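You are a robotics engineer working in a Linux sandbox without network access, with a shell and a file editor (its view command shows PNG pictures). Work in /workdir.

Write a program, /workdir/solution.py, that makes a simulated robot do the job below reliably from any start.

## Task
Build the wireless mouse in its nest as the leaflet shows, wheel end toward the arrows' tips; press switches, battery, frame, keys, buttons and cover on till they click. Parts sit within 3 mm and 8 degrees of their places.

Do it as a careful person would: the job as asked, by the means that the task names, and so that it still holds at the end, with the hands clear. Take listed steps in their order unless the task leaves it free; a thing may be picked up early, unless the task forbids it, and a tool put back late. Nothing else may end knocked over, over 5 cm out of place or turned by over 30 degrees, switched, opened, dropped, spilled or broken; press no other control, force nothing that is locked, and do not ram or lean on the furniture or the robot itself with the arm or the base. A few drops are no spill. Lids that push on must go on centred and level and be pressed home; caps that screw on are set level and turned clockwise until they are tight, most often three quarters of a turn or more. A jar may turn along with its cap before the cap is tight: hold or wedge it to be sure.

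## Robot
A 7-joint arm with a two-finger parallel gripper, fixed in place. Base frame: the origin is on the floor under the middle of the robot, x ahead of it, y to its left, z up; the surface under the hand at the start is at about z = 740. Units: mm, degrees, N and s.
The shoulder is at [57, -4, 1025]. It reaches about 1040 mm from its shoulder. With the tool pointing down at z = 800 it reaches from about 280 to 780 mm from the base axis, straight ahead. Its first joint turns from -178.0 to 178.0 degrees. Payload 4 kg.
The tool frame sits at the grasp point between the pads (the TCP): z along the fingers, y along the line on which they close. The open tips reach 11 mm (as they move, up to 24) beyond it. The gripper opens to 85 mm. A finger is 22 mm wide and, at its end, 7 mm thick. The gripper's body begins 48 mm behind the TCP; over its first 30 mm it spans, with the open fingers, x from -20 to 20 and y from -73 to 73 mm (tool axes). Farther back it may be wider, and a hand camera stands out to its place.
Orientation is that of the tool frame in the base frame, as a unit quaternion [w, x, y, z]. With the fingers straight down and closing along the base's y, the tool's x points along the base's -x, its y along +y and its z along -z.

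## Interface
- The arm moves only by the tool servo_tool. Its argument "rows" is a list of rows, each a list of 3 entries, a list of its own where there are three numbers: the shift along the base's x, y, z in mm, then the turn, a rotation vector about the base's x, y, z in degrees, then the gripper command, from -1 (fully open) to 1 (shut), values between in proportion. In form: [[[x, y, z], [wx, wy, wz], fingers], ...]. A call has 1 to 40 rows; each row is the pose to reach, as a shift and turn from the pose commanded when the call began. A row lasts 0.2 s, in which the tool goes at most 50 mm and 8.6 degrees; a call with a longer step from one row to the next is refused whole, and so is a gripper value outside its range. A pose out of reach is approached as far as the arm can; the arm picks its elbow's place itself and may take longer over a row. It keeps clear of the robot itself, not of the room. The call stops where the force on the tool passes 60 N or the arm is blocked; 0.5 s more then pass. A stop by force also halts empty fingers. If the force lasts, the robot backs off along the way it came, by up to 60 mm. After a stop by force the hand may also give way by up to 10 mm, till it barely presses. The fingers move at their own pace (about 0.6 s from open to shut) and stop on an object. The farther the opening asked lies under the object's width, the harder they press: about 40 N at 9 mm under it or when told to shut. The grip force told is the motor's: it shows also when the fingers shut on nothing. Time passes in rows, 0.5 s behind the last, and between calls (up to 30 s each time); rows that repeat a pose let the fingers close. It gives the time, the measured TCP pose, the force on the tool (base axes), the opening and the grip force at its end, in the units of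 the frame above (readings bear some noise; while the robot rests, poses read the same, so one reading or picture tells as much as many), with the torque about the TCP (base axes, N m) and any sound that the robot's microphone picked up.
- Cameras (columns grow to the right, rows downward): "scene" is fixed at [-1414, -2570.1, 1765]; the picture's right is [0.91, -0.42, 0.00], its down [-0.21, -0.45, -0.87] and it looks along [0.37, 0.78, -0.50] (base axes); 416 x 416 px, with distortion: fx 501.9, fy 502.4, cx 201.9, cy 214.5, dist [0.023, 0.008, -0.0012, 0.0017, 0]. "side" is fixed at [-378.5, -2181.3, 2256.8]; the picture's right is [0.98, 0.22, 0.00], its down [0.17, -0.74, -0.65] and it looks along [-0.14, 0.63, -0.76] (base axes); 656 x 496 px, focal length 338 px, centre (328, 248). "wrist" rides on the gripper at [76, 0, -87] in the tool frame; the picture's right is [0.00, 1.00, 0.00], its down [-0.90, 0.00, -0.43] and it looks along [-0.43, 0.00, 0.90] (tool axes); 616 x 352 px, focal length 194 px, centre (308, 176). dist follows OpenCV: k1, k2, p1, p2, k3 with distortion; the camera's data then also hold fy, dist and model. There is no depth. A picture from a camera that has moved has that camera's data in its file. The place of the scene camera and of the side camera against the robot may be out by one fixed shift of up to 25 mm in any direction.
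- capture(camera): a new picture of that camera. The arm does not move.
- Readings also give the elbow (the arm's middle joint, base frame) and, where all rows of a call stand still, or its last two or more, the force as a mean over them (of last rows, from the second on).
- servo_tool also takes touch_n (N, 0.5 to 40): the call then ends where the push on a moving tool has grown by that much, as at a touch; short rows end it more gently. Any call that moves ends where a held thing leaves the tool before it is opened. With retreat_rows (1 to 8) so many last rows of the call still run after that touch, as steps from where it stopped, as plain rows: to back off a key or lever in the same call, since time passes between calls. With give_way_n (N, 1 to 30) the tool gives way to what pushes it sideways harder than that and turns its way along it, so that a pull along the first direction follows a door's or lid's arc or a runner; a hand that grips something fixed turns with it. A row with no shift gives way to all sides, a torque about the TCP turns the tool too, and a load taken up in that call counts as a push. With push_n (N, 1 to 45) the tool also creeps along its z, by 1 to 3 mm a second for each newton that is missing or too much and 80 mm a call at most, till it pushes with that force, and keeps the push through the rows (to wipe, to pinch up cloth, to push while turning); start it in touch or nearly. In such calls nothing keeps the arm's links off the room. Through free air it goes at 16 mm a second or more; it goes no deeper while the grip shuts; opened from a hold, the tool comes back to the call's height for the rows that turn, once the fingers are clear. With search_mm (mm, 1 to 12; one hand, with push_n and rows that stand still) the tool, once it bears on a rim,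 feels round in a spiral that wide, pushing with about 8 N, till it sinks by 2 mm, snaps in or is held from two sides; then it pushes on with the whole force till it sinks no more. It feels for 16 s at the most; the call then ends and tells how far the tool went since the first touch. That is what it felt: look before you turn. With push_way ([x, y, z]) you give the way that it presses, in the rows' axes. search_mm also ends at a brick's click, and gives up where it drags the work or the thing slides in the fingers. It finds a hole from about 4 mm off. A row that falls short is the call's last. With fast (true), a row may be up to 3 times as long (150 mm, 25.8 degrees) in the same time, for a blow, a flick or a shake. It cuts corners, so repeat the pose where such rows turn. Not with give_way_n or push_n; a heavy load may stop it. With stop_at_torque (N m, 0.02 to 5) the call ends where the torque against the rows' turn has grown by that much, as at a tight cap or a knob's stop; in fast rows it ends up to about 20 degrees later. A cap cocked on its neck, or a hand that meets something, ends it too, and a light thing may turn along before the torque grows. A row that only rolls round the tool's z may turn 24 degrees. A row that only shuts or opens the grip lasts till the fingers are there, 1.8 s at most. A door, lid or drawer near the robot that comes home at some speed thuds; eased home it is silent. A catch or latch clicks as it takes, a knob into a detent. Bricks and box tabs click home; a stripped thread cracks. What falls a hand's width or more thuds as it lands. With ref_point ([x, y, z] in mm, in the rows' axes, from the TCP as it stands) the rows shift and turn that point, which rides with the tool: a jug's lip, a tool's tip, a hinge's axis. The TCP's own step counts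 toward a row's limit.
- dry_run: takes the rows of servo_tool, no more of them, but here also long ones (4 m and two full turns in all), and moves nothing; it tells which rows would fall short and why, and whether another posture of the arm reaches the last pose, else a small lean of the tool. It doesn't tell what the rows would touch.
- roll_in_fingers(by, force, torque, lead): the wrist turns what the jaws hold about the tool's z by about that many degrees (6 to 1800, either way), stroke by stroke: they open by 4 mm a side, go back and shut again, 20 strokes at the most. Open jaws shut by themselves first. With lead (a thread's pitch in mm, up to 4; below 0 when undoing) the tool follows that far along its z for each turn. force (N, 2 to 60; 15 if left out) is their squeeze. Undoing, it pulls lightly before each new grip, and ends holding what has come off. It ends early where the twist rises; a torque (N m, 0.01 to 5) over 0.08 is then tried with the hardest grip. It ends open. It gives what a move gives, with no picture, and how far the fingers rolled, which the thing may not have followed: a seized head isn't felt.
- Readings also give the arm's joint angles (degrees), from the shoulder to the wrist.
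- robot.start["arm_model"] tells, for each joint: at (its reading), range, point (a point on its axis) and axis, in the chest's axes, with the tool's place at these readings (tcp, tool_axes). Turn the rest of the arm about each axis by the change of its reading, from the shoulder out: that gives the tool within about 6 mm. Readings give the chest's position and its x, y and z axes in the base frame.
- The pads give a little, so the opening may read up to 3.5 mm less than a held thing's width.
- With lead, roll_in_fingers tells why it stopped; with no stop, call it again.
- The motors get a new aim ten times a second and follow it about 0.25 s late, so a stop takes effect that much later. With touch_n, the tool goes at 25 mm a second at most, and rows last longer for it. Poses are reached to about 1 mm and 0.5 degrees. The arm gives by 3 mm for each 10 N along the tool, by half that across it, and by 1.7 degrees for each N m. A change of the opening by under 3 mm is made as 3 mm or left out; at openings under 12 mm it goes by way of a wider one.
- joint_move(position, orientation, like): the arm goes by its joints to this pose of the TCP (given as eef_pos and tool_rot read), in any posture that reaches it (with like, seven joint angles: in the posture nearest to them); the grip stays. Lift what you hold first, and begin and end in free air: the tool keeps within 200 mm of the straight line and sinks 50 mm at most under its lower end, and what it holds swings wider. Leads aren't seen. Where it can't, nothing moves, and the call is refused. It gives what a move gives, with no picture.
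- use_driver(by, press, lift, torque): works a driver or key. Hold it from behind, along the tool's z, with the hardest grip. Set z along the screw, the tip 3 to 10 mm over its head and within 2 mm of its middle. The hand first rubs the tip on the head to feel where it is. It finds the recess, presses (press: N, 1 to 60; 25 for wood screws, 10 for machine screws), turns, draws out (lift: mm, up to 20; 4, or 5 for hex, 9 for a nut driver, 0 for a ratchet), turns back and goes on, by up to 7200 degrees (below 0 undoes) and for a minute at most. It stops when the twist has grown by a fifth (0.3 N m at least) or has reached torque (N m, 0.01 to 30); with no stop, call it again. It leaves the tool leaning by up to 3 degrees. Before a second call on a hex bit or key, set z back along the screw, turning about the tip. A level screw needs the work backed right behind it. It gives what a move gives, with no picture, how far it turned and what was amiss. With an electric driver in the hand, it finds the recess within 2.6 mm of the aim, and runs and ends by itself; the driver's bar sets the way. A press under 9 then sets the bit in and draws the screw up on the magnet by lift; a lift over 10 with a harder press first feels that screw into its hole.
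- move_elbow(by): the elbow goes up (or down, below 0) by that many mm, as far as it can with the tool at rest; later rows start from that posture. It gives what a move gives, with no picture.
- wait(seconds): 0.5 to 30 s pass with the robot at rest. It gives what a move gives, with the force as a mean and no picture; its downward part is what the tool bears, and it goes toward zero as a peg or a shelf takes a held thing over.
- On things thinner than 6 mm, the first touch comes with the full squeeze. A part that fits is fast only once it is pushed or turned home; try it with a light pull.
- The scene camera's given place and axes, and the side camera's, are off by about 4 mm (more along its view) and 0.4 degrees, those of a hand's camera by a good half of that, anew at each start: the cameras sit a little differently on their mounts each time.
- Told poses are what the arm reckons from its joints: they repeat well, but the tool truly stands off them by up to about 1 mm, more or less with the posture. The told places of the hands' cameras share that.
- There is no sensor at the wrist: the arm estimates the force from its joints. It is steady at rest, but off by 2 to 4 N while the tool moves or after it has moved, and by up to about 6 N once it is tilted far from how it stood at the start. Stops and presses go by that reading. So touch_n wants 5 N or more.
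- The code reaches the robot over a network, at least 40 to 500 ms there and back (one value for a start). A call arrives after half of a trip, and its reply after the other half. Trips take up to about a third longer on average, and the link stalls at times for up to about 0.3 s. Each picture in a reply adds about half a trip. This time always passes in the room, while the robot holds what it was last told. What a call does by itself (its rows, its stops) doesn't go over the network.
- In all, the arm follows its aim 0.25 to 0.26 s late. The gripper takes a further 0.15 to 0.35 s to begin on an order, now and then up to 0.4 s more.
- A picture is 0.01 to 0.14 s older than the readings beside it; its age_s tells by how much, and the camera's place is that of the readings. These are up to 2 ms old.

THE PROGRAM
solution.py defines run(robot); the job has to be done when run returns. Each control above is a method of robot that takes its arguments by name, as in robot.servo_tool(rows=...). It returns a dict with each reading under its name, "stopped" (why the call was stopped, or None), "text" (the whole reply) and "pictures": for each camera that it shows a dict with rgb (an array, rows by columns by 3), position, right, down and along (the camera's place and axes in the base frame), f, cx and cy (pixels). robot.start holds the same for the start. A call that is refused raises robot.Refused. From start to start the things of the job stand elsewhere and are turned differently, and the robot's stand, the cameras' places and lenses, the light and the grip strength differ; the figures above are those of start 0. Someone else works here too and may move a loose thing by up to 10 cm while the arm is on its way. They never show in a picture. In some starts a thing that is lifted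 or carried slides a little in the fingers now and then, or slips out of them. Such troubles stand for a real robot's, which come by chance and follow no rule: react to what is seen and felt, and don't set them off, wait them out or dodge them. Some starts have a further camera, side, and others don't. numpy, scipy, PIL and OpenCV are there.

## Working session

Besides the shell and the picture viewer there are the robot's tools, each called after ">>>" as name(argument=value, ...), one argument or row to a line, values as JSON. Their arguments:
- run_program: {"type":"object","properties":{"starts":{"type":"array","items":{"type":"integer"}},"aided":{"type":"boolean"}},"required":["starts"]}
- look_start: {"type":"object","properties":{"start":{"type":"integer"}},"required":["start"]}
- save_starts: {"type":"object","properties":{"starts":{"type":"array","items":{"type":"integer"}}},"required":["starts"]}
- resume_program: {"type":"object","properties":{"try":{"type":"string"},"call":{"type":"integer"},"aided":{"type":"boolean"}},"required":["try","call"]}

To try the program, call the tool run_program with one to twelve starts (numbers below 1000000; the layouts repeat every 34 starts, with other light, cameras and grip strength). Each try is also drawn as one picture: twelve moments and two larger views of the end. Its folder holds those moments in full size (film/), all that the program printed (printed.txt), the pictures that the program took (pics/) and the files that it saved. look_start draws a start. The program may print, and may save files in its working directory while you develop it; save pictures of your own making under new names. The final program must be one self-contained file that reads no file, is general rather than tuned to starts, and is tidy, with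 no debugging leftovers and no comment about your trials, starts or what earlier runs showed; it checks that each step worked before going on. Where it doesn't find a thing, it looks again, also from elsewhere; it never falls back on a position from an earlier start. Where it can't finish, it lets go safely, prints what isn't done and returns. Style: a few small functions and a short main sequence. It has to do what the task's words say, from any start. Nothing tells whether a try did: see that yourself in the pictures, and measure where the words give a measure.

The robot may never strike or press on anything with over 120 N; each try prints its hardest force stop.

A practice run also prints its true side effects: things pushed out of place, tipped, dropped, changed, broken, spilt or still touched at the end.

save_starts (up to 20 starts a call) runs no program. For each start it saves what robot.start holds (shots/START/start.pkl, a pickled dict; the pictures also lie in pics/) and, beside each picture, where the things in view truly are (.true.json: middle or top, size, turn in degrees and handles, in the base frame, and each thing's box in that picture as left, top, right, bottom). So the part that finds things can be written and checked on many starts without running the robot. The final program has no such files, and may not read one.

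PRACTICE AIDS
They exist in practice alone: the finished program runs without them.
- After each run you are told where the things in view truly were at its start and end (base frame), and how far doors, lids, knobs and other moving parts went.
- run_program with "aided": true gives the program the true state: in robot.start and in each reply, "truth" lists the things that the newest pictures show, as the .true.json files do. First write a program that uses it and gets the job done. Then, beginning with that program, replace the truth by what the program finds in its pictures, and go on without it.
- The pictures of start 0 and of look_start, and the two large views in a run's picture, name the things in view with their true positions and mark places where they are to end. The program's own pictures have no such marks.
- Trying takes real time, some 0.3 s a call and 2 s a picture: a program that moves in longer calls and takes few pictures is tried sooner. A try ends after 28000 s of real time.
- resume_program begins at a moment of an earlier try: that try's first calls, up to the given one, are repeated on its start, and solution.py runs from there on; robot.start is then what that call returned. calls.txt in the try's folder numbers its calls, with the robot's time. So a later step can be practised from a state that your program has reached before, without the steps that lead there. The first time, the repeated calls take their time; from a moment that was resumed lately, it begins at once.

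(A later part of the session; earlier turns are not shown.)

```bash
cd /workdir && cat src/d_parts.py src/e_arm.py
```

```text
# ---------------------------------------------------------------- the parts (x right, y to the wheel end, z from the foot)

def inset(outline, by):
    sides = np.roll(outline, -1, 0) - outline
    inward = sides[:, ::-1] * [-1, 1] / np.linalg.norm(sides, axis=1)[:, None]
    before = np.roll(inward, 1, 0)
    return outline + by * (inward + before) / (1 + (inward * before).sum(1))[:, None]


def grip(x, y, z, heading, width, lean=0.0):
    """A hold on a part: the pose of the middle of the finger tips, and the part's width there."""
    return hand(x, y, z, heading, lean), width


class Part:
    """signs: ranges of its blob's length, width, hue, vividness and brightness on the table.

    hold: the grip for fitting it; others: further grips, for moving it on the table.
    comes: the turn and the height at which it is laid out; falls: the turns by which it may lie besides.
    turns: the turns about z after which it is the same.
    spot: for a box with a white spot on its top, how far to the sides of the middle the spot has ended,
    and the turns after which the box differs by that spot alone.
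    """

    def __init__(self, name, shape, signs, hold, others, comes=((), 0), falls=(), turns=(0,), spot=None):
        self.name, self.shape, self.signs = name, shape, np.reshape(signs, (-1, 5, 2))
        self.hold, self.others, self.turns, self.spot = hold, others, turns, spot
        self.size = np.ptp(shape.corners, axis=0)
        self.on_stand, self.large = comes[1] > 0, self.size.max() > 50
        self.middle = shape.corners.min(0) + self.size / 2
        self.rests = [raised(self.resting(turn(*comes[0])), comes[1]), *(self.resting(turn(*angles)) for angles in falls)]

    def resting(self, pose):
        """The pose, shifted so that the part's middle is over the origin and its lowest corner at zero."""
        return shift(*-apply(pose, self.middle)[:2], -apply(pose, self.shape.corners)[:, 2].min()) @ pose

    def tints(self, view):
        """A mask of the pixels that have about the part's colour."""
        tint = np.moveaxis(view.tint - MAT[::2], -1, 0)
        low, high = self.signs[:, 2, 0].min() - 8, self.signs[:, 2, 1].max() + 8
        return (low < bearing(tint)) & (bearing(tint) < high) & (np.hypot(*tint) > 0.7 * self.signs[0, 3, 0])

    def resembles(self, signs):
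        return ((self.signs[..., 0] <= signs) & (signs <= self.signs[..., 1])).all(1).any()


OUTLINE = both_sides([[7.6, -57], [16.6, -53], [23.6, -46.3], [27.7, -35.2], [29, -18.2], [28.65, 0], [27.9, 20],
                      [26.9, 37], [23.1, 47.4], [17.5, 54], [7.9, 56.3]])
NEST = Shape(marks=[level(rect(0, 0, 103.1, 154.9), 0)]
             + [level([[s * 41 - 6, 24], [s * 41 + 6, 24], [s * 41, 44.1]], 0) for s in SIDES])
POCKETS = [(0, -3.7, 20.6, 14.8, 5.4), (0, -21.5, 36.6, 13.9, 7.1)] + [(x, -37.1, 10.8, 10.6, 7.3) for x in (-14, 0, 14)]
BOTTOM = Part(
    "bottom",
    Shape(hollow=[np.r_[level(OUTLINE, 0, 7), level(inset(OUTLINE, 2.5), 10.4)]],
          blocks=[level(inset(OUTLINE, 1), 0.5, 2)],
          sharp=[box(s * 16.45, 24.3, 2.3, 33.9, 2.4, 7.8) for s in SIDES] + [box(s * 8, 33.3, 5.5, 7.4, 2.4, 18) for s in SIDES],
          marks=[level(rect(x, y, w + 2.2, l + 2.2), top) for x, y, w, l, top in POCKETS]),
    [96, 125, 48, 66, 15, 40, 0.3, 0.55, 0, 0.76], grip(0, -5, 1.5, 90, 57.6), [grip(0, 33.3, 9, 0, 7.4)], falls=[(175,)])
LENS = Part(
    "lens", Shape(sharp=[box(0, 0, 19.9, 13.8, 0, 3.6), box(0, 0, 9.7, 7.4, 3.6, 12.5)]),
    [12, 29, 9, 23, 15, 40, 0.25, 0.55, 0.95, 3], grip(0, 0, 6.8, 0, 7.4),
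    [grip(0, 0, 0.8, 0, 13.8), grip(0, 0, 0.8, 90, 19.9)], falls=[(110,), (0, 120), (180,)], turns=(0, 180))
BOARD = Part(
    "board",
    Shape(sharp=[box(-13.45, -5, 10.8, 13.8, 1.6, 9.2), box(14.55, -5, 6.9, 12, 1.6, 6.8)],
          smooth=[box(x, y, 8.25, 15.07, 1.6, 3.7) for x, y in ((-16.4, 17), (16.4, 17), (0, -5))],
          marks=[level(both_sides([[19.5, -27], [21, -25.5], [21, 26.8], [11.2, 26.8], [11.2, 3.4]]), 1.2),
                 level(rect(0, -19, 12.4, 10), 1.6)] + [level(disc(s * 16.4, -21, 1.8, 8), 1.6) for s in SIDES]),
    [62, 84, 55, 72, 0, 22, 0.3, 0.6, 0.7, 3], grip(-17, -5, 5, 0, 13.8), 
    [grip(-13.45, -5, 4.5, 0, 13.8), grip(-13.45, -8, 4.5, 90, 10.8)], comes=((), 12), falls=[()])
SWITCH = Part(
    "switch", Shape(sharp=[box(0, 0, 5.9, 12.6, 0, 7)]),
    [6, 24, 5, 18, -6, 14, 0.6, 3, 0, 3], grip(0, 0, 2.6, 0, 12.6), [grip(0, 0, 1, 90, 5.9)],
    comes=((0, 90), 0), falls=[(), (90,)], turns=(0, 180), spot=(2.7, [(0, 180)]))
WHEEL = Part(
    "wheel", Shape(smooth=[apply(turn(y=90), level(disc(0, 0, radius, 24), -half, half)) for radius, half in ((12.9, 3.4), (1.5, 9))]),
    [[41, 60, 39, 53, -8, 22, 0.3, 0.65, 0.8, 1.8], [16, 38, 8, 32, -20, 25, 0.3, 0.7, 0.3, 3]],
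    grip(0, 0, 4.5, 90, 6.8), [grip(0, 0, -2, 0, 25.8)],
    comes=((), 5.7), falls=[(), (0, 64)], turns=(0, 180))
WEIGHT = Part(
    "weight", Shape(sharp=[level(disc(0, 0, 4.8, 20), 0, 13.8)]),
    [8, 28, 8, 17, -70, -22, 0.3, 1, 0, 3], grip(3, 0, 8.7, 0, 9.8), [grip(0, 0, 4, 0, 9.8)],
    falls=[(0, 90)], turns=range(0, 360, 30))
BATTERY = Part(
    "battery", Shape(smooth=[box(0, 0, 35.2, 12.6, 0, 12.5)], marks=[level(rect(0, 0, 22.1, 8.1), 12.5)]),
    [12, 50, 11, 32, 50, 100, 0.4, 1.3, 0, 3], grip(0, 0, 8.8, 90, 35.2), [grip(0, 0, 2, 0, 12.6)],
    falls=[(180,), (0, 90)], turns=(0, 180), spot=(5.3, [(90,), (180,), (270,)]))
HOLES = [both_sides([[12.5, -43.4], [15.7, -42.1], [16.9, -39], [16.9, -15.7], [15.7, -12.6], [12.5, -11.3]]), rect(0, 33.4, 9.3, 28.2)]
FRAME = Part(
    "frame",
    Shape(smooth=[level(OUTLINE, 0, 11.6), level(both_sides([[18.6, 51], [17.5, 54], [7.9, 56.3]]), 8.6, 15.4)],
          sharp=[box(0, 7.5, 10, 23.5, 11.6, 15)], marks=[level(hole, 11.6) for hole in HOLES],
          inner=[level(inset(OUTLINE, 2), 0), *(level(hole, 10.5) for hole in HOLES)]),
    [98, 128, 54, 70, 15, 40, 0.3, 0.55, 0.7, 1.4], grip(0, -3, 2, 90, 57.6), [grip(0, -50.2, 2, 0, 13.6)], falls=[(180,)])
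KEY = Part(
    "key", Shape(sharp=[box(0, 0, 6.7, 8.6, 0, 15.1)]),
    [7, 27, 6, 20, -22, -6, 0.45, 1.6, 0, 3], grip(0, -5.5, 8, 90, 6.7), [grip(0, 0, 3, 0, 8.6)],
    comes=((0, 90), 0), falls=[(), (90,)], turns=(0, 180), spot=(2.7, [(0, 180)]))
BUTTON_TOP = np.array([[11.8, -27.8, 15.8], [10.3, -14.8, 15.3], [11.8, -0.6, 10], [11.5, 15, 6.5], [11.5, 27.8, 3],
                       [-4.2, 27.4, 3.8], [-7.3, 24.2, 3.4], [-9.7, 14.8, 3.1], [-10.6, -6.1, 3.9], [-11.45, -27.9, 5.2],
                       [-0.4, -27.8, 12.3]])
LEFT, RIGHT = (Part(
    name, Shape(smooth=[np.r_[BUTTON_TOP, BUTTON_TOP * [1, 1, 0]] * [s, 1, 1]]),
    [49, 74, 18, 38, 12, 40, 0.3, 0.55, 1.3, 4], grip(0, 0, -0.9, 0, 55.6), [grip(0, -10, 0, 90, 22.6)],
    falls=[(-76, -143 * s), (0, 90 * s)])
    for name, s in (("left button", 1), ("right button", -1)))
COVER_RIM = both_sides([[7.55, -26.2], [16.3, -22.4], [22.8, -15.8], [27.5, -4], [29.1, 12.4], [28.6, 26.5]])
COVER_TOP = both_sides([[4, 26.2, 16.5], [12.2, 26.2, 14.9], [21.8, 26.2, 10.8], [4, 10, 16.6], [13, 10, 14.5],
                        [21, 10, 10.5], [4, -3, 14.5], [13, -3, 12.5], [7.2, -15.4, 11.5]])
COVER = Part(
    "cover", Shape(smooth=[np.r_[level(COVER_RIM, 0, 5.1), COVER_TOP]]),
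    [49, 70, 45, 60, 15, 40, 0.3, 0.55, 1.2, 4], grip(0, 13, 0.8, 90, 58), [grip(0, 0, 0.8, 0, 52.7)], falls=[(171,), (-90,)])
PARTS = [BOTTOM, LENS, BOARD, SWITCH, WHEEL, WEIGHT, BATTERY, FRAME, KEY, LEFT, RIGHT, COVER]


def upright(pose):
    return pose[2, 2] > 0.95


ON_TABLE = [3, 3, 0.01, 0.01, 0.01, 8]     # how far a fit may shift and turn a part
ANYHOW = [3, 3, 3, 12, 12, 8]


def around(point, radius):
    """Points all about this one, on its level."""
    grid = np.stack(np.meshgrid(*[np.arange(-radius, radius + 0.1, 1.5)] * 2, [0]), -1).reshape(-1, 3)
    return point + grid[np.linalg.norm(grid, axis=1) <= radius]


def search(part, rests, views, points, spread=ON_TABLE, weight=lambda pose: 1):
    """Tries the part in these rests, turned every way, at each of the points; gives the best pose, and how well it fits."""
    middle, guesses = points.mean(0), []
    for rest in rests:
        poses = [at(*middle, yaw) @ rest for yaw in np.linspace(0, 360, int(1.3 * part.size.max()) + 12, endpoint=False)]
        merits = np.array([sum(view.agreement(part.shape, pose, points - middle) for view in views) for pose in poses])
        best = merits.max(1)
        peaks = [k for k in np.argsort(-best) if best[k] >= np.take(best, [k - 1, k + 1], mode="wrap").max()]
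        guesses += [(best[k], shift(*points[merits[k].argmax()] - middle) @ poses[k]) for k in peaks[:4]]
    guesses.sort(key=lambda guess: -guess[0])

    def explained(found):
        length = sum(len(part.shape.edges(apply(inv(found[0]), view.camera[:3, 3]))[0]) for view in views)
        return (found[1] - 0.15) * length ** 0.7 * weight(found[0])

    return max((fit(part.shape, pose, views, spread) for _, pose in guesses[:24]), key=explained)


# ---------------------------------------------------------------- the arm

def told_pose(reading):
    pose = shift(*reading["eef_pos"])
    pose[:3, :3] = Rotation.from_quat(np.roll(reading["tool_rot"], -1)).as_matrix()
    return pose


def told_camera(picture):
    pose = shift(*picture["position"])
    pose[:3, :3] = Rotation.from_matrix(np.stack([picture[k] for k in ("right", "down", "along")], 1)).as_matrix()
    return pose


class Arm:
    """Moves the tool by way of (radius, bearing, height, twist, lean) about the first joint, and takes pictures."""

    def __init__(self, robot):
        self.robot, self.reading = robot, robot.start
        model = robot.start["arm_model"]
        joints = np.array(model["point"]) + robot.start["chest position"]
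        self.shoulder = np.r_[joints[0, :2], joints[1, 2]]
        self.span = np.linalg.norm(joints[3] - joints[1]) + np.linalg.norm(joints[5] - joints[3])
        self.hand_length = np.linalg.norm(np.subtract(model["tcp"], model["point"][5]))
        self.aim, self.twist, self.fingers = self.tool, 0.0, -1.0
        self.mount, self.offsets, self.clicked = MOUNT, [], False
        self.part, self.held = None, None       # what the fingers hold, and its pose in the tool frame

    @property
    def tool(self):
        return told_pose(self.reading)

    @property
    def gap(self):
        return self.reading["finger_gap"]

    def polar(self, pose):
        out = pose[:2, 3] - self.shoulder[:2]
        heading = bearing([-pose[1, 1], pose[0, 1]])
        lean = rotvec(turn(x=180) @ turn(z=-heading) @ pose)
        return np.array([np.linalg.norm(out), bearing(out), pose[2, 3], wrap(heading - bearing(out)), *lean])

    def unpolar(self, radius, angle, z, twist=0.0, *lean):
        return at(*self.shoulder[:2], 0, angle) @ at(radius, 0, z, twist) @ turn(x=180) @ turn(*lean)

    def reaches(self, pose):
        wrist, out = apply(pose, [0, 0, -self.hand_length]) - self.shoulder, pose[:2, 3] - self.shoulder[:2]
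        return wrist[:2] @ out > 250 * np.linalg.norm(out) and 290 < np.linalg.norm(wrist) < self.span - 12

    def path(self, poses, pace=45.0):
        """Even steps from the present aim through these poses, each with its twist."""
        here, steps = self.polar(self.aim), []
        here[3] = self.twist + wrap(here[3] - self.twist)
        for pose in poses:
            there = self.polar(pose)
            if abs(wrap(there[3] - here[3])) < 15:
                there[3] = here[3] + wrap(there[3] - here[3])
            change = there - here
            length = np.linalg.norm([change[0], np.radians(change[1]) * max(here[0], there[0]), change[2]])
            count = int(max(length / pace, np.hypot(change[1] + change[3], np.linalg.norm(change[4:])) / 7.5)) + 1
            steps += [(self.unpolar(*point), point[3]) for point in np.linspace(here, there, count + 1)[1:]]
            here = there
        return steps

    def take_note(self, reading):
        """Keeps a call's reading; tells why the call stopped, if it did."""
        self.reading = reading
        self.clicked |= "snap" in str(reading.get("heard"))
        if reading["stopped"]:
            self.aim = self.tool
        if self.part and ("left the tool" in str(reading["stopped"]) or self.gap < 2):
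            self.part = self.held = None
            raise Slip("it slipped out of the fingers")
        return reading["stopped"]

    def servo(self, steps, **options):
        """One call along these steps; tells why it stopped, if it did."""
        rows = [[(pose - self.aim)[:3, 3].tolist(), rotvec(pose @ inv(self.aim)).tolist(), self.fingers] for pose, _ in steps]
        self.aim, self.twist = steps[-1]
        stopped = self.take_note(self.robot.servo_tool(rows=rows, **options))
        miss = np.r_[(self.tool - self.aim)[:3, 3], rotvec(self.tool @ inv(self.aim))]
        if np.linalg.norm(miss) < 3:
            self.aim = nudged(self.aim, 0.25 * miss)
        if (stopped and not options) or (np.linalg.norm(miss) > 3 and not options.get("touch_n") and len(steps) > 3) or extra(self.reading): log("    servo", list(options.values()), miss[:3], (self.reading["stopped"] or "")[:45], self.reading["wrist_force"], self.gap, extra(self.reading) or "")
        return stopped

    def go(self, *poses, pace=45.0):
        """Moves through free air and comes to rest."""
        for way in (poses, poses[-1:]):
            steps = self.path(way, pace)
            for first in range(0, len(steps), 20):
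                some = steps[first:first + 20]
                if self.servo(some + some[-1:] * 2):
                    raise Trouble(self.reading["stopped"])
            if np.linalg.norm((self.tool - poses[-1])[:3, 3]) < 3.5:
                return
            self.aim = self.tool
        raise Trouble("the arm fell short")

    def feel(self, pose, force, pace=1.0):
        """Moves slowly toward the pose; tells whether it met something on the way."""
        pace = max(pace, np.linalg.norm((pose - self.aim)[:3, 3]) / 36)
        steps = self.path([pose], pace)
        return bool(self.servo(steps + steps[-1:] * 2, touch_n=force))

    def land(self, pose):
        """Comes to rest right on the pose: the joints stick, so it may take a few approaches."""
        for _ in range(5):
            self.go(pose, pace=6)
            if apart(self.tool, pose) < 0.35:
                break
            self.go(raised(pose, 4))

    def open(self, gap):
        self.fingers = float(np.clip(1 - gap / 42.5, -1, 1))
        self.servo([(self.aim, self.twist)] * 3)

    def by_joints(self, pose, like):
        """Goes to the pose in the posture nearest to these joint angles; tells whether there was a way."""
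        orientation = np.roll(Rotation.from_matrix(pose[:3, :3]).as_quat(), 1).tolist()
        try:
            reading = self.robot.joint_move(position=pose[:3, 3].tolist(), orientation=orientation, like=like)
        except self.robot.Refused:
            log("    NOTE joint_move refused")
            return False
        self.aim = told_pose(reading)
        if self.take_note(reading):
            raise Trouble(reading["stopped"])
        return True

    def relax(self):
        """Makes the place where the tool is its aim."""
        self.aim = self.tool
        if not self.reading["stopped"]:
            self.by_joints(self.tool, self.reading["joint angles"])

    def swing(self, pose):
        """Goes to a pose well over the table by the joints, ending with the elbow up and the wrist unrolled."""
        _, angle, _, twist, _, lean, _ = self.polar(pose)
        for _ in range(3):
            if self.by_joints(pose, [angle, 35, 0, 105, 0, 45 - 1.9 * lean, twist]):
                self.twist = twist
                return
            self.go(raised(self.aim, 45))
        self.go(pose)

    def raise_elbow(self):
        if abs(self.reading["joint angles"][2]) > 45 and abs(self.polar(self.aim)[5]) < 20:
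            was = self.reading["joint angles"]
            self.take_note(self.robot.move_elbow(by=300))
            log("    elbow", was, self.reading["joint angles"], (self.tool - self.aim)[:3, 3])

    def view(self, picture=None):
        """A new view. The camera's told pose is finer than the tool's, but has an offset of its own."""
        picture = picture or self.robot.capture(camera="wrist")["pictures"]["wrist"]
        tool = told_camera(picture) @ inv(MOUNT)
        self.offsets.append((tool - self.tool)[:3, 3])
        held = apply(self.held, self.part.shape.corners) if self.part else None
        return View(picture, shift(*-np.median(self.offsets, 0)) @ tool, self.mount, self.gap, held)
```

```bash
cd /workdir && cat src/f_bench.py src/dev.py
```

```text
# ---------------------------------------------------------------- the bench

CELL = 4
CELLS = np.stack(np.meshgrid(np.arange(-100, 1200, CELL), np.arange(-1000, 1100, CELL), indexing="ij"), -1)
HAND = np.array([(0, 0, 5, 22), (0, 35, -15, 30), (0, -35, -15, 30), (0, 42, -55, 33), (0, -42, -55, 33), (0, 0, -100, 45),
                 (72, 25, -95, 28), (72, -25, -95, 28), (0, 0, -170, 52), (0, 0, -240, 52), (0, 0, -310, 60)], float)


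def cell(layer, points):
    """A map's values at these points."""
    index = np.clip(np.rint((points[..., :2] - CELLS[0, 0]) / CELL).astype(int), 0, np.array(layer.shape) - 1)
    return layer[index[..., 0], index[..., 1]]


def room(blocked):
    """How far each cell is from a blocked one."""
    return CELL * cv2.distanceTransform((~blocked).astype(np.uint8), cv2.DIST_L2, 5)


def large_patches(cells):
    """Those of the cells that lie in a square of them, turned any way, that is wider than the nest."""
    corners = [apply(at(25, 25, 0, angle), level(rect(0, 0, 30, 30), 0))[:, :2] for angle in range(0, 90, 6)]
    squares = [covered((51, 51), [square], 0).astype(np.uint8) for square in corners]
    return np.any([cv2.morphologyEx(cells.astype(np.uint8), cv2.MORPH_OPEN, square) for square in squares], 0)


def spot_nest(view, z):
    """The nest's rough pose, from its two orange arrows on a light plate; None if it doesn't show."""
    red, green, blue = np.moveaxis(view.rgb, -1, 0)
    _, _, stats, middles = cv2.connectedComponentsWithStats(((red > 1.22 * blue) & (red > 1.12 * green) & (red > 90)).astype(np.uint8))
    arrows = view.ground(middles[1:][stats[1:, 4] >= 3], z)
    inside = level(list(itertools.product(np.linspace(-44, 44, 5), np.linspace(-70, 70, 7))), 0)
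    around = level([p for p in itertools.product(range(-60, 61, 20), range(-88, 89, 22)) if abs(p[0]) == 60 or abs(p[1]) == 88], 0)
    best, nest = 0.6, None
    for a, b in itertools.permutations(arrows, 2):
        if abs(np.linalg.norm(b - a) - 82) < 6:
            pose = at(*(a + b) / 2, bearing(b - a)) @ shift(y=-30.7)
            light = view.read(view.thing & (view.rgb.min(2) > 80), apply(pose, inside)).mean()
            merit = light * (1 - view.read(view.thing, apply(pose, around)).mean())
            if merit > best:
                best, nest = merit, pose
    return nest


class Bench:
    """What is known of the table: the nest, where parts were seen, what is bare, and what has been fitted."""

    def __init__(self, arm):
        self.arm, self.table = arm, 740.2
        self.bare = np.zeros(CELLS.shape[:2], bool)
        self.ever_bare = self.bare.copy()
        self.sightings = []     # (middle, size and colour) of things on the mat
        self.left = []          # (part, point) where the hand has put one down or lost one
        self.failed = []        # poses of the tool in which it didn't get hold of a part
        self.fitted = []        # the steps that are done
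        self.nest = self.headroom = self.reference = self.edges = None

    def look(self):
        """Takes a picture and brings the map and the sightings up to date."""
        view, points = self.arm.view(), self.points()
        shown = view.read(view.open, points) & (view.slant(points) < 1.25)
        bare = ~view.read(view.thing, points)
        self.bare[shown] = bare[shown]
        self.ever_bare |= shown & bare
        nest = [] if self.edges is None else [np.r_[self.edges, apply(self.nest, NEST.corners - [0, 0, 10])]]
        view.loose = view.thing & ~covered(view.thing.shape, map(view.project, nest), 1)
        view.things = [(middle, signs) for middle, signs in view.blobs(self.table + 6) if kinds(signs)]
        crowded = cv2.dilate((view.thing | ~view.open).astype(np.uint8), np.ones((9, 9))) > 0
        self.sightings = [(middle, signs) for middle, signs in self.sightings if view.read(crowded, middle)
                          and all(np.linalg.norm(middle - new) > 15 for new, _ in view.things)] + view.things
        return view

    def points(self):
        return np.dstack([CELLS, np.full(self.bare.shape, self.table)])

    def find_nest(self, first):
        """Finds the nest in the picture of the start, or else from high over the table."""
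        arm = self.arm
        self.nest = spot_nest(arm.view(arm.robot.start["pictures"]["wrist"]), self.table + 10) if first else None
        arm.go(raised(arm.aim, max(0, self.table + 150 - arm.aim[2, 3]))) if not first else None
        arm.swing(arm.unpolar(430, 0, self.table + 300))
        for radius, angle in itertools.product((520, 600), (0, 45, -45, 22, -22)):
            if self.nest is None:
                arm.go(arm.unpolar(radius, angle, self.table + 300))
                self.nest = spot_nest(arm.view(), self.table + 10)
        if self.nest is None:
            raise Trouble("the nest wasn't found")

    def survey(self, turned=0):
        """Looks the table over in three arcs, and learns where tall things stand."""
        arm = self.arm
        radius, angle = arm.polar(self.nest)[:2]
        arcs = ((360, 12, (-51, -17, 17, 51)), (490, 12, (50, 25, 0, -25, -50)),
                (np.clip(radius + 50, 580, 660), 22, (-42, -21, 0, 21, 42)))
        for reach, lean, angles in arcs:
            for side in angles:
                self.travel(arm.unpolar(reach, angle + side + turned, self.table + 210, 0, 0, lean, 0))
                self.look()
        behind = apply(inv(self.nest), self.points())[..., 1] > -100
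        self.headroom = room(large_patches(binary_fill_holes(~self.ever_bare & behind)))

    def calibrate(self):
        """Finds how the camera sits on the tool, and the nest's exact pose, from views all round the nest."""
        arm, views = self.arm, []
        for heading, back, height in ((0, 50, 55), (90, 25, 80), (90, 70, 48), (180, 50, 55), (260, 25, 80), (260, 55, 48)):
            self.travel(self.nest @ turn(z=heading) @ hand(-back, 0, height, 0))
            views.append(arm.view())

        def scene(values):
            mount = MOUNT @ shift(*values[6:9]) @ turn(*values[9:])
            return [(view, view.tool @ mount, shape, pose, ()) for view in views
                    for shape, pose in ((NEST, nudged(self.nest, values)), (view.fingers, view.tool))]

        values, score = align(scene, [20, 20, 0.3, 0.01, 0.01, 20, 5, 5, 8, 1, 1, 1], (12, 9, 7, 5, 3, 2, 1.5, 1.25, 1.25))
        if score < 0.5:
            raise Trouble("the camera couldn't be calibrated on the nest")
        arm.mount, self.nest = MOUNT @ shift(*values[6:9]) @ turn(*values[9:]), nudged(self.nest, values)
        self.table = self.nest[2, 3] - 10
        log("calib", values, score, self.nest[:3, 3])

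    def clear(self, pose):
        """Whether the hand, in this pose, is clear of the leaflets, which lean away from the robot."""
        balls = apply(pose, HAND[:, :3])
        lean = 0.6 * (balls[:, 2:] - self.table) * self.nest[:3, 1]
        return self.headroom is None or np.all(cell(self.headroom, balls - lean) > HAND[:, 3] + 4)

    def allows(self, pose):
        """Whether the hand can come down to this pose."""
        return all(self.arm.reaches(p) and self.clear(p) for p in (pose, raised(pose, 40)))

    def travel(self, goal):
        """Moves to the goal over the things on the table, and round the leaflet if need be."""
        arm = self.arm
        arm.raise_elbow()
        below = tip_depth(arm.gap) + (12 if arm.part else 0)
        height = max(self.table + 48 + below, min(arm.aim[2, 3], goal[2, 3]))
        start, end = (raised(pose, max(0, height - pose[2, 3])) for pose in (arm.aim, goal))
        for back in (0, 40, 80, 140, 220):
            drawn = [shift(*-back * self.nest[:3, 1]) @ pose for pose in (start, end)]
            drawn = [new if arm.reaches(new) else old for new, old in zip(drawn, (start, end))]
            poses = [start, *drawn, end, goal] if back else [start, end, goal]
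            if all(self.clear(pose) for pose, _ in arm.path(poses, 25)[:-1] if apart(pose, start) > 5 < apart(pose, end)):
                return arm.go(*poses, pace=32 if arm.part else 45)
        raise Trouble("there is no clear way")

    def overview(self):
        """Two views of the whole nest, always from the same places."""
        self.arm.open(85)
        return [self.travel(self.nest @ hand(-44, y, 56, 0)) or self.look() for y in (-55, 20)]

    def remember(self, views):
        """Keeps what the nest looks like now, and where the edges of the things in it run."""
        self.reference, self.edges = views, np.vstack([apply(pose, shape.points) for shape, pose in self.bodies()])

    def on_nest(self, points):
        return (abs(apply(inv(self.nest), points))[..., :2] < [50, 76]).all(-1)

    def bodies(self, nest=None):
        """The shapes and poses of the nest and of what is fitted in it."""
        nest = self.nest if nest is None else nest
        return [(NEST, nest)] + [(step.part.shape, nest @ step.place) for step in self.fitted]


def kinds(signs):
    return [part for part in PARTS if part.resembles(signs)]


# ---- development wrapper
import pickle as _pk, builtins as _b, traceback as _tb
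_out = None
def log(*x):
    global _out
    if _out is None: _out = open('out.txt', 'w')
    _out.write(' '.join(str(np.round(v, 2)) if isinstance(v, (float, np.ndarray, np.floating)) else str(v) for v in x) + '\n'); _out.flush()
np.set_printoptions(suppress=True, precision=2, linewidth=200)
RESUME = None
LAST = 99
DROP = {}
def sabotage(bench, step):
    k = STEPS.index(step); arm = bench.arm
    if DROP.get(k):
        DROP[k] -= 1
        rng = np.random.default_rng(int(arm.reading['clock'] * 10))
        goal = bench.nest @ shift(rng.uniform(-28, 28), rng.uniform(-50, 50), 42 + rng.uniform(0, 10)) @ turn(z=rng.uniform(-60, 60)) @ inv(arm.held)
        if rng.uniform() < 0.5: goal = raised(bench.nest @ step.place @ inv(arm.held), max(step.entry, 10) + 14 - rng.uniform(0, 10))
        bench.travel(goal); let_go(arm, arm.gap + 15); arm.servo([(arm.aim, arm.twist)] * 3)
        raise Slip('DROPPED')
class Rec:
    def __init__(s, r):
        s._r = r; s.start = r.start; s.Refused = r.Refused; s.n = 0; s.f = open('rec.pkl', 'wb'); s.truth = r.start.get('truth')
        _pk.dump(('start', {}, s.start), s.f)
    def __getattr__(s, name):
        def call(**kw):
            out = getattr(s._r, name)(**kw); s.n += 1
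            if out.get('truth') is not None: s.truth = out['truth']
            _pk.dump((name, kw, out), s.f); s.f.flush()
            return out
        return call
def checkpoint(bench, k):
    a = {n: v for n, v in vars(bench.arm).items() if n != 'robot'}
    b = {n: v for n, v in vars(bench).items() if n != 'arm'}
    b['fitted'] = None; b['left'] = [(p.name, l) for p, l in bench.left]
    b['reference'] = [{n: (v.astype(np.float16) if n in ('rgb', 'colour') else v) for n, v in vars(r).items() if n in ('rgb', 'colour', 'focal', 'centre', 'size', 'tool', 'camera')} for r in bench.reference]
    _pk.dump((k, a, b), open('ck_%d.pkl' % REC.n, 'wb'))
def resumed():
    k, a, b = _pk.load(open('/workdir/runs/%s/ck_%d.pkl' % RESUME, 'rb'))
    REC.n = RESUME[1]
    for _ in range(REC.n): _pk.dump(('skip', {}, {}), REC.f)
    arm = Arm.__new__(Arm); vars(arm).update(a); arm.robot = REC; arm.clicked = False
    bench = Bench(arm); vars(bench).update(b)
    bench.fitted = STEPS[:k]
    if isinstance(b['reference'], list):
        bench.reference = [View.__new__(View) for _ in range(2)]
        for r, o in zip(bench.reference, b['reference']): vars(r).update(o); r.rgb = r.rgb.astype(np.float32); r.colour = r.colour.astype(np.float32)
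    else: bench.remember(bench.overview())
    bench.left = [l for l in bench.left if isinstance(l, tuple)]; bench.left = [(PARTS[[p.name for p in PARTS].index(n)], l) for n, l in bench.left]
    log('####'); build(bench, k)
_run = run
def run(robot):
    global REC
    REC = Rec(robot)
    try: resumed() if RESUME else _run(REC)
    except (Exception, SystemExit): log(_tb.format_exc()); print(_tb.format_exc()[-150:])
_NM={'bottom':'mouse bottom','lens':'sensor lens','board':'mouse board','switch':'micro switch','wheel':'scroll wheel','weight':'brass weight','battery':'battery pack','frame':'mouse frame','key':'speed key','left button':'left mouse button','right button':'right mouse button','cover':'palm cover'}
def truth(part, pose):
    c = apply(pose, (part.shape.corners.min(0) + part.shape.corners.max(0)) / 2)
    T = [t for t in (REC.truth or []) if t['name'] == _NM[part.name]]
    if not T: return 'T-'
    t = min(T, key=lambda t: np.linalg.norm(c - t['centre']))
    return 'T%s y%.0f t%s z%s' % (np.round(c - t['centre'], 1), wrap(bearing(pose[:, 1]) - 90 - t['yaw']), t['tilt'], t['foot_top_z'])
def extra(r):
    known = ('stopped', 'text', 'clock', 'eef_pos', 'tool_rot', 'wrist_force', 'moment', 'finger_gap', 'grasp_force', 'joint angles', 'elbow', "joints allow a turn about the tool's z of", 'chest position', 'chest axes', 'truth', 'pictures')
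    return [(k, v) for k, v in r.items() if k not in known and not k.startswith(('stopped in', 'mean force', 'stops so'))] + [l for l in r['text'].split('\n') if l.split(':')[0] not in r]
```

```bash
cd /workdir && cat src/g_handle.py
```

```text
# ---------------------------------------------------------------- finding loose parts

def overlook(bench, point, slant=0):
    """A close view from above a point of the table, or from one side with this slant."""
    outward = bearing(point - bench.arm.shoulder)
    for lean, twist, side in itertools.product((0, 12, -12, 25, -25, 38, 50), (0, 30, -30, 60, -60), SIDES):
        tool = hand(0, 0, 0, outward + twist, lean)
        eye = at(*point[:2], bench.table + 160, outward + twist) @ shift(-160 * np.tan(np.radians(lean - 8)), 160 * side * slant)
        tool = shift(*(eye - tool @ MOUNT)[:3, 3]) @ tool
        tool = raised(tool, max(0, bench.table + 62 - tool[2, 3]))
        if bench.allows(tool):
            bench.arm.open(85) if bench.arm.gap < 40 else None
            bench.travel(tool)
            return bench.look()
    raise Trouble("it can't be looked at")


def silhouette(view, part, pose, margin):
    return covered(view.thing.shape, [view.project(apply(pose, part.shape.corners))], margin)


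def shows_colour(view, part, pose):
    """Whether a brightly coloured part's own colour shows where it would be in this pose."""
    v, u = np.nonzero(silhouette(view, part, pose, 0) & view.open)
    return part.signs[0, 3, 1] < 1 or len(u) > 9 and part.resembles(view.signs(u, v, pose[2, 3] + 6))


def stands_alone(view, part, pose):
    """Whether the part, in this pose, makes up most of a blob, or is on its stand."""
    outline = silhouette(view, part, pose, 0) & view.open
    _, labels = cv2.connectedComponents((view.thing & view.open).astype(np.uint8))
    blob = np.isin(labels, labels[outline & view.thing])
    return part.on_stand or (outline & blob).sum() > 0.45 * (outline | blob).sum()


def examine(bench, part, point, lost=False):
    """Looks closely for the part about a point of the table; gives its pose and the view, or None.

    It is sought at the blobs that resemble it, then at the point and, if it was lost there, wherever something new lies.
    A second view is taken if the first leaves a doubt, or if the part may have fallen over.
    """
    views, point = [view := overlook(bench, point)], np.r_[point[:2], bench.table]
    blobs = [middle for middle, signs in view.things if part.resembles(signs) and np.linalg.norm(middle - point) < 50 + 60 * lost]
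    places = [("blob", around(np.r_[middle[:2], bench.table], 14)) for middle in sorted(blobs, key=lambda m: np.linalg.norm(m - point))]
    places = places or [("point", around(point, 14))]
    if lost:
        points = around(point, 90)
        places.append(("new", points[cell(bench.ever_bare, points) & view.read(view.loose & part.tints(view), points + [0, 0, 3])]))
    disturbed = part.rests[1:] and any(kind is part and np.linalg.norm(point - left) < 110 for kind, left in bench.left)
    for reason, points in places:
        if not len(points):
            continue
        pose, score = search(part, part.rests[:1], [view], points)
        if score < 0.42 or disturbed or not shows_colour(view, part, pose):
            views = views if views[1:] else [view, overlook(bench, point, 0.55)]
            rests = [rest for rest in part.rests if disturbed or upright(rest) or not part.large]
            pose, score = search(part, rests, views, points)
        twin = {LEFT: RIGHT, RIGHT: LEFT}.get(part)
        rival = search(twin, twin.rests[:1], views, points)[1] - 0.1 * (not upright(pose)) if twin else 0
        least = max(rival, 0.31 if reason == "blob" or part.large else 0.38)
        coloured = any(shows_colour(each, part, pose) for each in views)
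        alone = any(stands_alone(each, part, pose) for each in views)
        log("  examine", part.name, reason, len(views), score, coloured, alone, pose[:3, 3], bearing(pose[:, 1]) - 90, pose[2, 2], truth(part, pose))
        if score > least and coloured and (alone or reason != "point") and not bench.on_nest(pose[:3, 3]):
            view.others = view.thing & ~silhouette(view, part, pose, 3)
            return right_way_round(bench, part, pose, view) if part.spot else pose, view
    return None


def changes(bench, view, before):
    """A mask of the largest patch in which the nest looks other than before."""
    pixels = np.indices(view.size).T.reshape(-1, 2)
    points = view.ground(pixels, bench.nest[2, 3] + 4).reshape(*view.thing.shape, 3)
    old, near = before.read(before.colour, points), np.ones((3, 3))
    change = np.maximum(view.colour - 1.08 * cv2.dilate(old, near), 0.92 * cv2.erode(old, near) - view.colour).max(2)
    dazzled = np.minimum(view.rgb, before.read(before.rgb, points)).min(2) > 205
    changed = cv2.morphologyEx(((change > 0.06) & ~dazzled & view.open).astype(np.uint8), cv2.MORPH_OPEN, np.ones((3, 3)))
    _, labels = cv2.connectedComponents(cv2.dilate(changed, np.ones((7, 7))))
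    return (changed > 0) & (labels == np.bincount(labels[(changed > 0) & bench.on_nest(points)], minlength=1).argmax())


def examine_nest(bench, part):
    """Looks for the part where the nest has changed since the last step; gives its pose and a view, or None."""
    views = bench.overview()
    masks = [changes(bench, view, before) for view, before in zip(views, bench.reference)]
    log("  changed", [mask.sum() for mask in masks])
    if min(mask.sum() for mask in masks) < 50:
        return None
    rays = np.array([[view.ground(np.argwhere(mask)[:, ::-1], bench.nest[2, 3] + z).mean(0) for z in range(-7, 50)]
                     for view, mask in zip(views, masks)])
    middle = rays[:, np.linalg.norm(rays[0] - rays[1], axis=1).argmin()].mean(0)
    feet = np.unique(np.maximum(middle[2] - np.arange(0, 8 + part.size[2], 2.5), bench.table))
    points = np.vstack([around(np.r_[middle[:2], z], min(9, 2 + part.size.max() / 4)) for z in feet])
    for view, mask in zip(views, masks):
        view.open &= cv2.dilate(mask.astype(np.uint8), np.ones((int(part.size.max() / 2) + 3,) * 2)) > 0
        view.others = np.zeros_like(mask)

    def overlap(pose):
        outlines = np.array([silhouette(view, part, pose, 0) & view.open for view in views])
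        return (outlines & masks).sum() / (outlines | masks).sum()

    tilts = min(20, 900 / part.size.max()) * np.array([(x, y) for x in range(-2, 3) for y in range(-2, 3) if not x * y])
    rests = [part.resting(turn(*tilt) @ rest) for rest in part.rests[:1 if part.size.max() > 100 else None] for tilt in tilts]
    pose, score = search(part, rests, views, points, ANYHOW, overlap)
    log("  on nest", score, overlap(pose), apply(inv(bench.nest), middle), apply(inv(bench.nest) @ pose, part.middle), bearing(pose[:, 1]) - 90, pose[2, :3], truth(part, pose))
    return (pose, views[0]) if score > 0.3 and overlap(pose) > 0.22 else None


def finds(bench, part, near):
    """Looks for a loose part where it was left, then from the nest outward; surveys the table again if need be."""
    if near is not None:
        yield examine(bench, part, near, lost=True)
    for turned in (6, -6, None):
        tried = []
        while points := [middle for middle, signs in bench.sightings if part.resembles(signs)
                         and all(np.linalg.norm(middle - old) > 20 for old in tried)]:
            tried.append(min(points, key=lambda point: np.linalg.norm(point - bench.nest[:3, 3])))
            yield examine(bench, part, tried[-1])
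        if turned is not None:
            log("  NOTE survey")
            bench.survey(turned)
    for point in [point for kind, point in bench.left if kind is part][::-1]:
        yield examine(bench, part, point, lost=True)


def locate(bench, part, near):
    """A loose part's pose and a view of it; one that the hand has failed at again and again comes last."""
    doubtful = []
    for pose, view in filter(None, finds(bench, part, near)):
        if sum(apart(pose, tool) < 15 + part.size.max() / 2 for tool in bench.failed) < 3:
            return pose, view
        doubtful.append((pose, view))
    if not doubtful:
        raise Missing(f"no {part.name} is to be seen")
    del bench.failed[:-2]
    return doubtful[-1]


def whiteness(view, part, pose):
    """How much the middle of the part's top stands out white."""
    points = np.array([[(x, s * part.spot[0], part.size[2] + 0.2) for s in (-1, 0, 1)] for x in np.linspace(-1, 1, 5)])
    if (view.camera - pose)[:3, 3] @ pose[:3, 2] < part.size[2] + 10:
        return 0.0
    pale = cv2.remap(view.colour.min(2), view.project(apply(pose, points)).astype(np.float32), None, cv2.INTER_LINEAR)
    return np.mean(pale[:, 1] - pale[:, ::2].max(1))


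def right_way_round(bench, part, pose, view):
    """Finds the face of a box that has the white spot, from the sides too; if none shows it, it is underneath."""
    ways = [pose @ shift(*part.middle) @ turn(*angles) @ shift(*-part.middle) for angles in [(), *part.spot[1]]]
    white = np.array([whiteness(view, part, way) for way in ways])
    for k in np.argsort(-white):
        tools = [hand(*apply(pose, part.middle)[:2], bench.table + 55, bearing(ways[k][:3, 2]) + off) for off in (0, 40, -40)]
        tool = next(filter(bench.allows, tools), None)
        if white.max() < 0.15 and abs(ways[k][2, 2]) < 0.5 and tool is not None:
            bench.travel(tool)
            view = bench.look()
            white[k] = whiteness(view, part, fit(part.shape, ways[k], [view], ON_TABLE)[0])
    log("  white", white)
    return ways[np.argmax(white + [0.15 * (way[2, 2] < -0.5) for way in ways])]


# ---------------------------------------------------------------- taking parts and putting them down

TIPPED, ROLLED = 68, 80     # the greatest leans at which the hand puts a small and a large part down


class Grasp:
    """A hold on a part that lies in this pose: the fingers come to it askew by some degrees, open by some play."""

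    def __init__(self, part, pose, hold, skew=0, play=12):
        self.part, self.pose, self.hold, self.skew, self.play = part, pose, hold, skew, play
        self.gap = min(85, hold[1] + play + min(24, part.size.max()) * np.sin(np.radians(abs(skew))))

    def tool(self, pose):
        return nudged(pose @ self.hold[0], [0, 0, 0, 0, 0, self.skew]) @ shift(z=-tip_depth(self.hold[1]))

    def crowding(self, bench, view):
        """How many points of the fingers would come down on other things, and of the mouse would be in their way."""
        tool, tip = self.tool(self.pose), tip_depth(self.gap)
        soles = apply(tool, [(x, s * (self.gap / 2 + out), tip - back) for x in (-11, -5, 0, 5, 11)
                             for s in SIDES for out, back in ((1, 0), (4, 0), (8, 0), (8, 8), (14, 11))])
        low = soles[:, 2] < bench.table + 12
        soles[:, 2] = bench.table + 3
        x, y, z = apply(inv(tool), bench.edges).T
        swept = (abs(x) < 11) & (abs(y) > self.hold[1] / 2) & (abs(y) < self.gap / 2 + np.where(z < tip - 8, 15, 7.5))
        return view.read(view.others, soles)[low].sum() + 10 * np.sum(swept & (z < tip_depth(self.hold[1]))) ** 0.5

    def snags(self, bench, view):
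        """The crowding, and more if this grasp has failed before."""
        tool = self.tool(self.pose)
        return self.crowding(bench, view) + 8 * sum(np.linalg.norm((tool - old)[:3] * [12, 12, 12, 1]) < 4 for old in bench.failed)

    def effort(self, bench, view):
        _, _, _, twist, _, lean, _ = bench.arm.polar(self.tool(self.pose))
        return 5 * self.snags(bench, view) + 2 * abs(self.skew) + abs(lean) / 3 + abs(twist) / 30 - self.play


def easiest(bench, view, part, pose, holds, skews=(0,)):
    """The easiest way to take a part by one of these holds, or None if the arm can take none."""
    grasps = [Grasp(part, pose, hold, skew, play) for hold in holds for skew in skews for play in (12, 8, 5)]
    best = min((grasp for grasp in grasps if bench.allows(grasp.tool(pose))), key=lambda grasp: grasp.effort(bench, view), default=None)
    if best: log("  grasp skew", best.skew, "play", best.play, "crowd", best.crowding(bench, view), bench.arm.polar(best.tool(pose))[[0, 3, 5]], best.hold[1])
    return best


def take(bench, grasp, above):
    """Looks at the part once more from just over it, then grips and lifts it."""
    if not grasp:
        raise Trouble("it is out of reach")
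    arm, part, pose, width = bench.arm, grasp.part, grasp.pose, grasp.hold[1]
    bench.failed.append(grasp.tool(pose))
    arm.open(grasp.gap)
    bench.travel(raised(grasp.tool(pose), 26))
    view = bench.look()
    seen, score = fit(part.shape, pose, [view], ON_TABLE)
    if score < 0.35 or apart(seen, pose) > 3:
        raise Trouble("it has been moved")
    pose, _ = fit(part.shape, pose, [above, view], [3, 3, 0.5, 0.01, 0.01, 8], reaches=(2, 1.5, 1.25))
    goal = grasp.tool(pose)
    arm.feel(goal, 7, pace=3)
    if arm.tool[2, 3] - goal[2, 3] > 1.6:
        raise Trouble("the fingers met something")
    if width > 20:
        arm.open(width - 6)
    if arm.gap > width - 4:
        arm.open(0)
    miss = (inv(arm.tool) @ goal)[:3, 3]
    log("  grip t", arm.reading["clock"], arm.gap, width, miss, "hover", score, (seen - pose)[:3, 3])
    if not width - 4 < arm.gap < width + 2.5:
        raise Trouble("the fingers missed it")
    bench.failed.pop()
    bench.sightings = [(middle, signs) for middle, signs in bench.sightings if np.linalg.norm((middle - pose[:3, 3])[:2]) > 16]
    arm.part, arm.held = part, shift(miss[0], 0, miss[2] + tip_depth(width)) @ inv(grasp.hold[0])
    arm.go(raised(goal, 22), pace=8)


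def look_at_held(bench):
    """A view, with the held part's pose in the fingers brought up to date; it must not have slid far."""
    arm, view = bench.arm, bench.look()
    pose = view.tool @ arm.held
    seen, score = fit(arm.part.shape, pose, [view], [2, 0.3, 1 if arm.part in (LEFT, RIGHT) else 0.1, 0.3, 0.3, 2], axes=view.tool)
    tilted, other = max((fit(arm.part.shape, view.tool @ shift(z=21) @ turn(y=12 * s) @ shift(z=-20) @ arm.held, [view],
                             [3, 0.3, 3, 0.3, 8, 2], axes=view.tool) for s in SIDES), key=lambda found: found[1])
    new = inv(view.tool) @ seen
    b = inv(view.tool) @ tilted, other
    log("  held", (new - arm.held)[:3, 3], rotvec(new @ inv(arm.held)), score, "slid", (b[0] - arm.held)[:3, 3], rotvec(b[0] @ inv(arm.held))[1], b[1], truth(arm.part, seen))
    if score < 0.3 or apart(seen, pose) > 2.2 or (other > score + 0.2 and np.linalg.norm(rotvec(inv(seen) @ tilted)) > 7):
        raise Trouble("it has slid in the fingers")
    arm.held = new
    return view


def let_go(arm, gap):
    arm.part = arm.held = None
    arm.open(gap)


def free_spot(bench, lean):
    """The tool's pose for putting the held part down with this lean, where the table is bare under the whole hand,
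    and the point at which the part will come to rest.
    """
    arm, part, space = bench.arm, bench.arm.part, room(~bench.bare)
    spots = bench.points()[::4, ::4][(space > part.size.max() / 2 + 26)[::4, ::4] & (bench.headroom > 130)[::4, ::4]]
    spots = spots[abs(np.linalg.norm(spots[:, :2] - arm.shoulder[:2], axis=1) - 505) < 165]
    spots = spots[np.argsort(np.linalg.norm(spots - (arm.aim + bench.nest)[:3, 3] / 2, axis=1))]
    for twists in ((0, 25, -25), (55, -55, 85, -85)):
        for spot, twist in itertools.product(spots, twists):
            heading = bearing(spot - arm.shoulder) + twist
            tool = hand(0, 0, 0, heading, lean)
            corners = apply(tool @ arm.held, part.shape.corners)
            fall = apply(turn(z=heading), [-0.3 * np.ptp(corners[:, 2]) * (lean > TIPPED), 0, 0])
            tool = shift(*spot - fall - np.r_[corners.mean(0)[:2], corners[:, 2].min()]) @ tool
            balls = apply(tool, HAND[:, :3])
            if (bench.allows(tool) and bench.allows(raised(tool, 65)) and (lean <= TIPPED or bench.allows(tool @ shift(z=-45)))
                    and np.all((cell(space, balls) > HAND[:, 3]) | (balls[:, 2] - HAND[:, 3] > bench.table + 22))):
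                log("  spot", spot, twist, lean)
                return tool, spot
    raise Trouble("there is no free spot to put it")


def set_down(bench, lean):
    """Puts the held part on a free spot, with the fingers leaning that much, and notes where it is."""
    arm, (tool, spot) = bench.arm, free_spot(bench, lean)
    radius, angle = arm.polar(tool)[:2]
    upright_over, leaning_over = arm.unpolar(min(radius - 30, 640), angle, bench.table + 130), raised(tool, 105)
    if lean > 25:
        bench.travel(upright_over)
        arm.swing(leaning_over)
    bench.travel(raised(tool, 25))
    arm.feel(raised(tool, 4), 5, pace=4) or arm.feel(raised(tool, -4), 5)
    bench.left.append((arm.part, spot))
    let_go(arm, arm.gap + 12)
    arm.go(arm.aim @ shift(z=-45) if lean > TIPPED else raised(arm.aim, 15), pace=8)
    if lean > 25:
        arm.go(raised(arm.aim, (leaning_over - arm.aim)[2, 3]))
        arm.swing(upright_over)


# ---------------------------------------------------------------- standing parts up, and fetching them into reach

def turned_holds(part, holds):
    """These holds, on every side of the part that looks the same."""
    return [(turn(z=angle) @ tips, width) for tips, width in holds for angle in part.turns]


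def tipping_holds(part, pose, table):
    """Holds with the pads' corners by which a lying part is tipped over, so that its top comes up."""
    lean = -12 if part is KEY else 0
    corners = apply(pose, part.shape.corners)
    for axis, side in itertools.product((0, 1), SIDES):
        way = side * np.cross(pose[:3, axis], [0, 0, 1])
        if abs(pose[2, axis]) < 0.2 and way @ pose[:3, 2] > -0.1 and (np.ptp(corners @ way) < 30 or part.large):
            face = corners[(part.shape.corners - part.middle)[:, axis] > part.size[axis] / 2 - 0.45].mean(0)
            face -= pose[:3, axis] * part.size[axis] / 2
            for cover in np.arange(4, 0, -0.25):
                corner = np.r_[(face - cover * way)[:2], max(face[2] - cover, table + 0.7 - 21.4 * np.sin(np.radians(lean)))]
                tips = hand(*corner, bearing(way), lean) @ shift(x=10.7)
                if apply(hand(0, 0, 0, 0, TIPPED) @ shift(x=10.7) @ inv(tips), corners)[:, 2].min() < -1.8:
                    break
            yield inv(pose) @ tips, part.size[axis]


def rolling_holds(part, pose, table):
    """Holds by its sides by which a large part that is upside down is rolled over its lower end."""
    heading = bearing(np.copysign(1, pose[2, 1]) * pose[:3, 1])
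    tips, width = next(hold for hold in (part.hold, *part.others) if abs(hold[0][0, 1]) > 0.9 and hold[1] > 20)
    for lean, along in itertools.product((-30, -24), (5, -3, 13)):
        yield inv(pose) @ at(*(pose @ tips)[:2, 3], table + 1.5, heading) @ hand(along, 0, 0, 0, lean) @ shift(x=-10.7), width


def moving_holds(part, pose, steepest):
    """Holds for moving a part as it lies, with the fingers leaning more and more."""
    if pose[2, 2] > 0.85:
        holds = turned_holds(part, [*part.others, part.hold])[::max(1, len(part.turns) // 4)]
    else:
        middle, heights = apply(pose, part.middle), apply(pose, part.shape.corners)[:, 2]
        axes = min((pose @ turn(z=angle) for angle in part.turns), key=lambda turned: abs(turned[2, 0]))
        depths = {max(heights.min() + 0.8, middle[2] - 5), middle[2] - 1.5, max(middle[2] - 1.5, heights.max() - (3.8 if part.spot else 7.5))}
        holds = [(inv(pose) @ hand(*middle[:2], z, bearing(axes[:3, axis]) + 90), part.size[axis]) for z in sorted(depths)
                 for axis in range(3) if abs(axes[2, axis]) < max(0.4, abs(axes[2, :3]).min() + 0.1) and part.size[axis] < 70]
    for (tips, width), flip, lean in itertools.product(holds, (0, 180), range(-30, steepest + 1, 10)):
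        corner = np.copysign(10.7, lean)
        for along in (-corner * (1 - abs(lean) / 40) + off for off in ([0] if lean else [0, 7, -7])):
            yield tips @ turn(z=flip) @ shift(x=along) @ turn(y=lean) @ shift(x=corner), width


def pick_up(bench, part, hold, near=None):
    """Finds a part, stands it up or fetches it if need be, and takes it by this hold."""
    arm = bench.arm
    for _ in range(5):
        pose, view = locate(bench, part, near)
        roll = pose[2, 2] < -0.7 and part.large
        holds = turned_holds(part, [hold]) if upright(pose) else (rolling_holds if roll else tipping_holds)(part, pose, bench.table)
        grasp = direct = easiest(bench, view, part, pose, holds)
        if not direct or direct.snags(bench, view):
            fetch = easiest(bench, view, part, pose, moving_holds(part, pose, 60), (0, 12, -12, 24, -24))
            if fetch and (not direct or fetch.snags(bench, view) < direct.snags(bench, view)):
                grasp = fetch
        if not grasp:
            bench.failed += [pose] * 3
        take(bench, grasp, view)
        if grasp is direct and upright(pose):
            arm.held = arm.held @ grasp.hold[0] @ inv(hold[0])
            return look_at_held(bench)
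        rise = np.degrees(np.arccos(np.clip(pose[2, 2], -1, 1))) if grasp is direct else 0
        set_down(bench, min(ROLLED if roll else TIPPED, arm.polar(grasp.tool(pose))[5] + rise))
        near = bench.left[-1][1]
    raise Trouble("it couldn't be brought into a position to take it")
```

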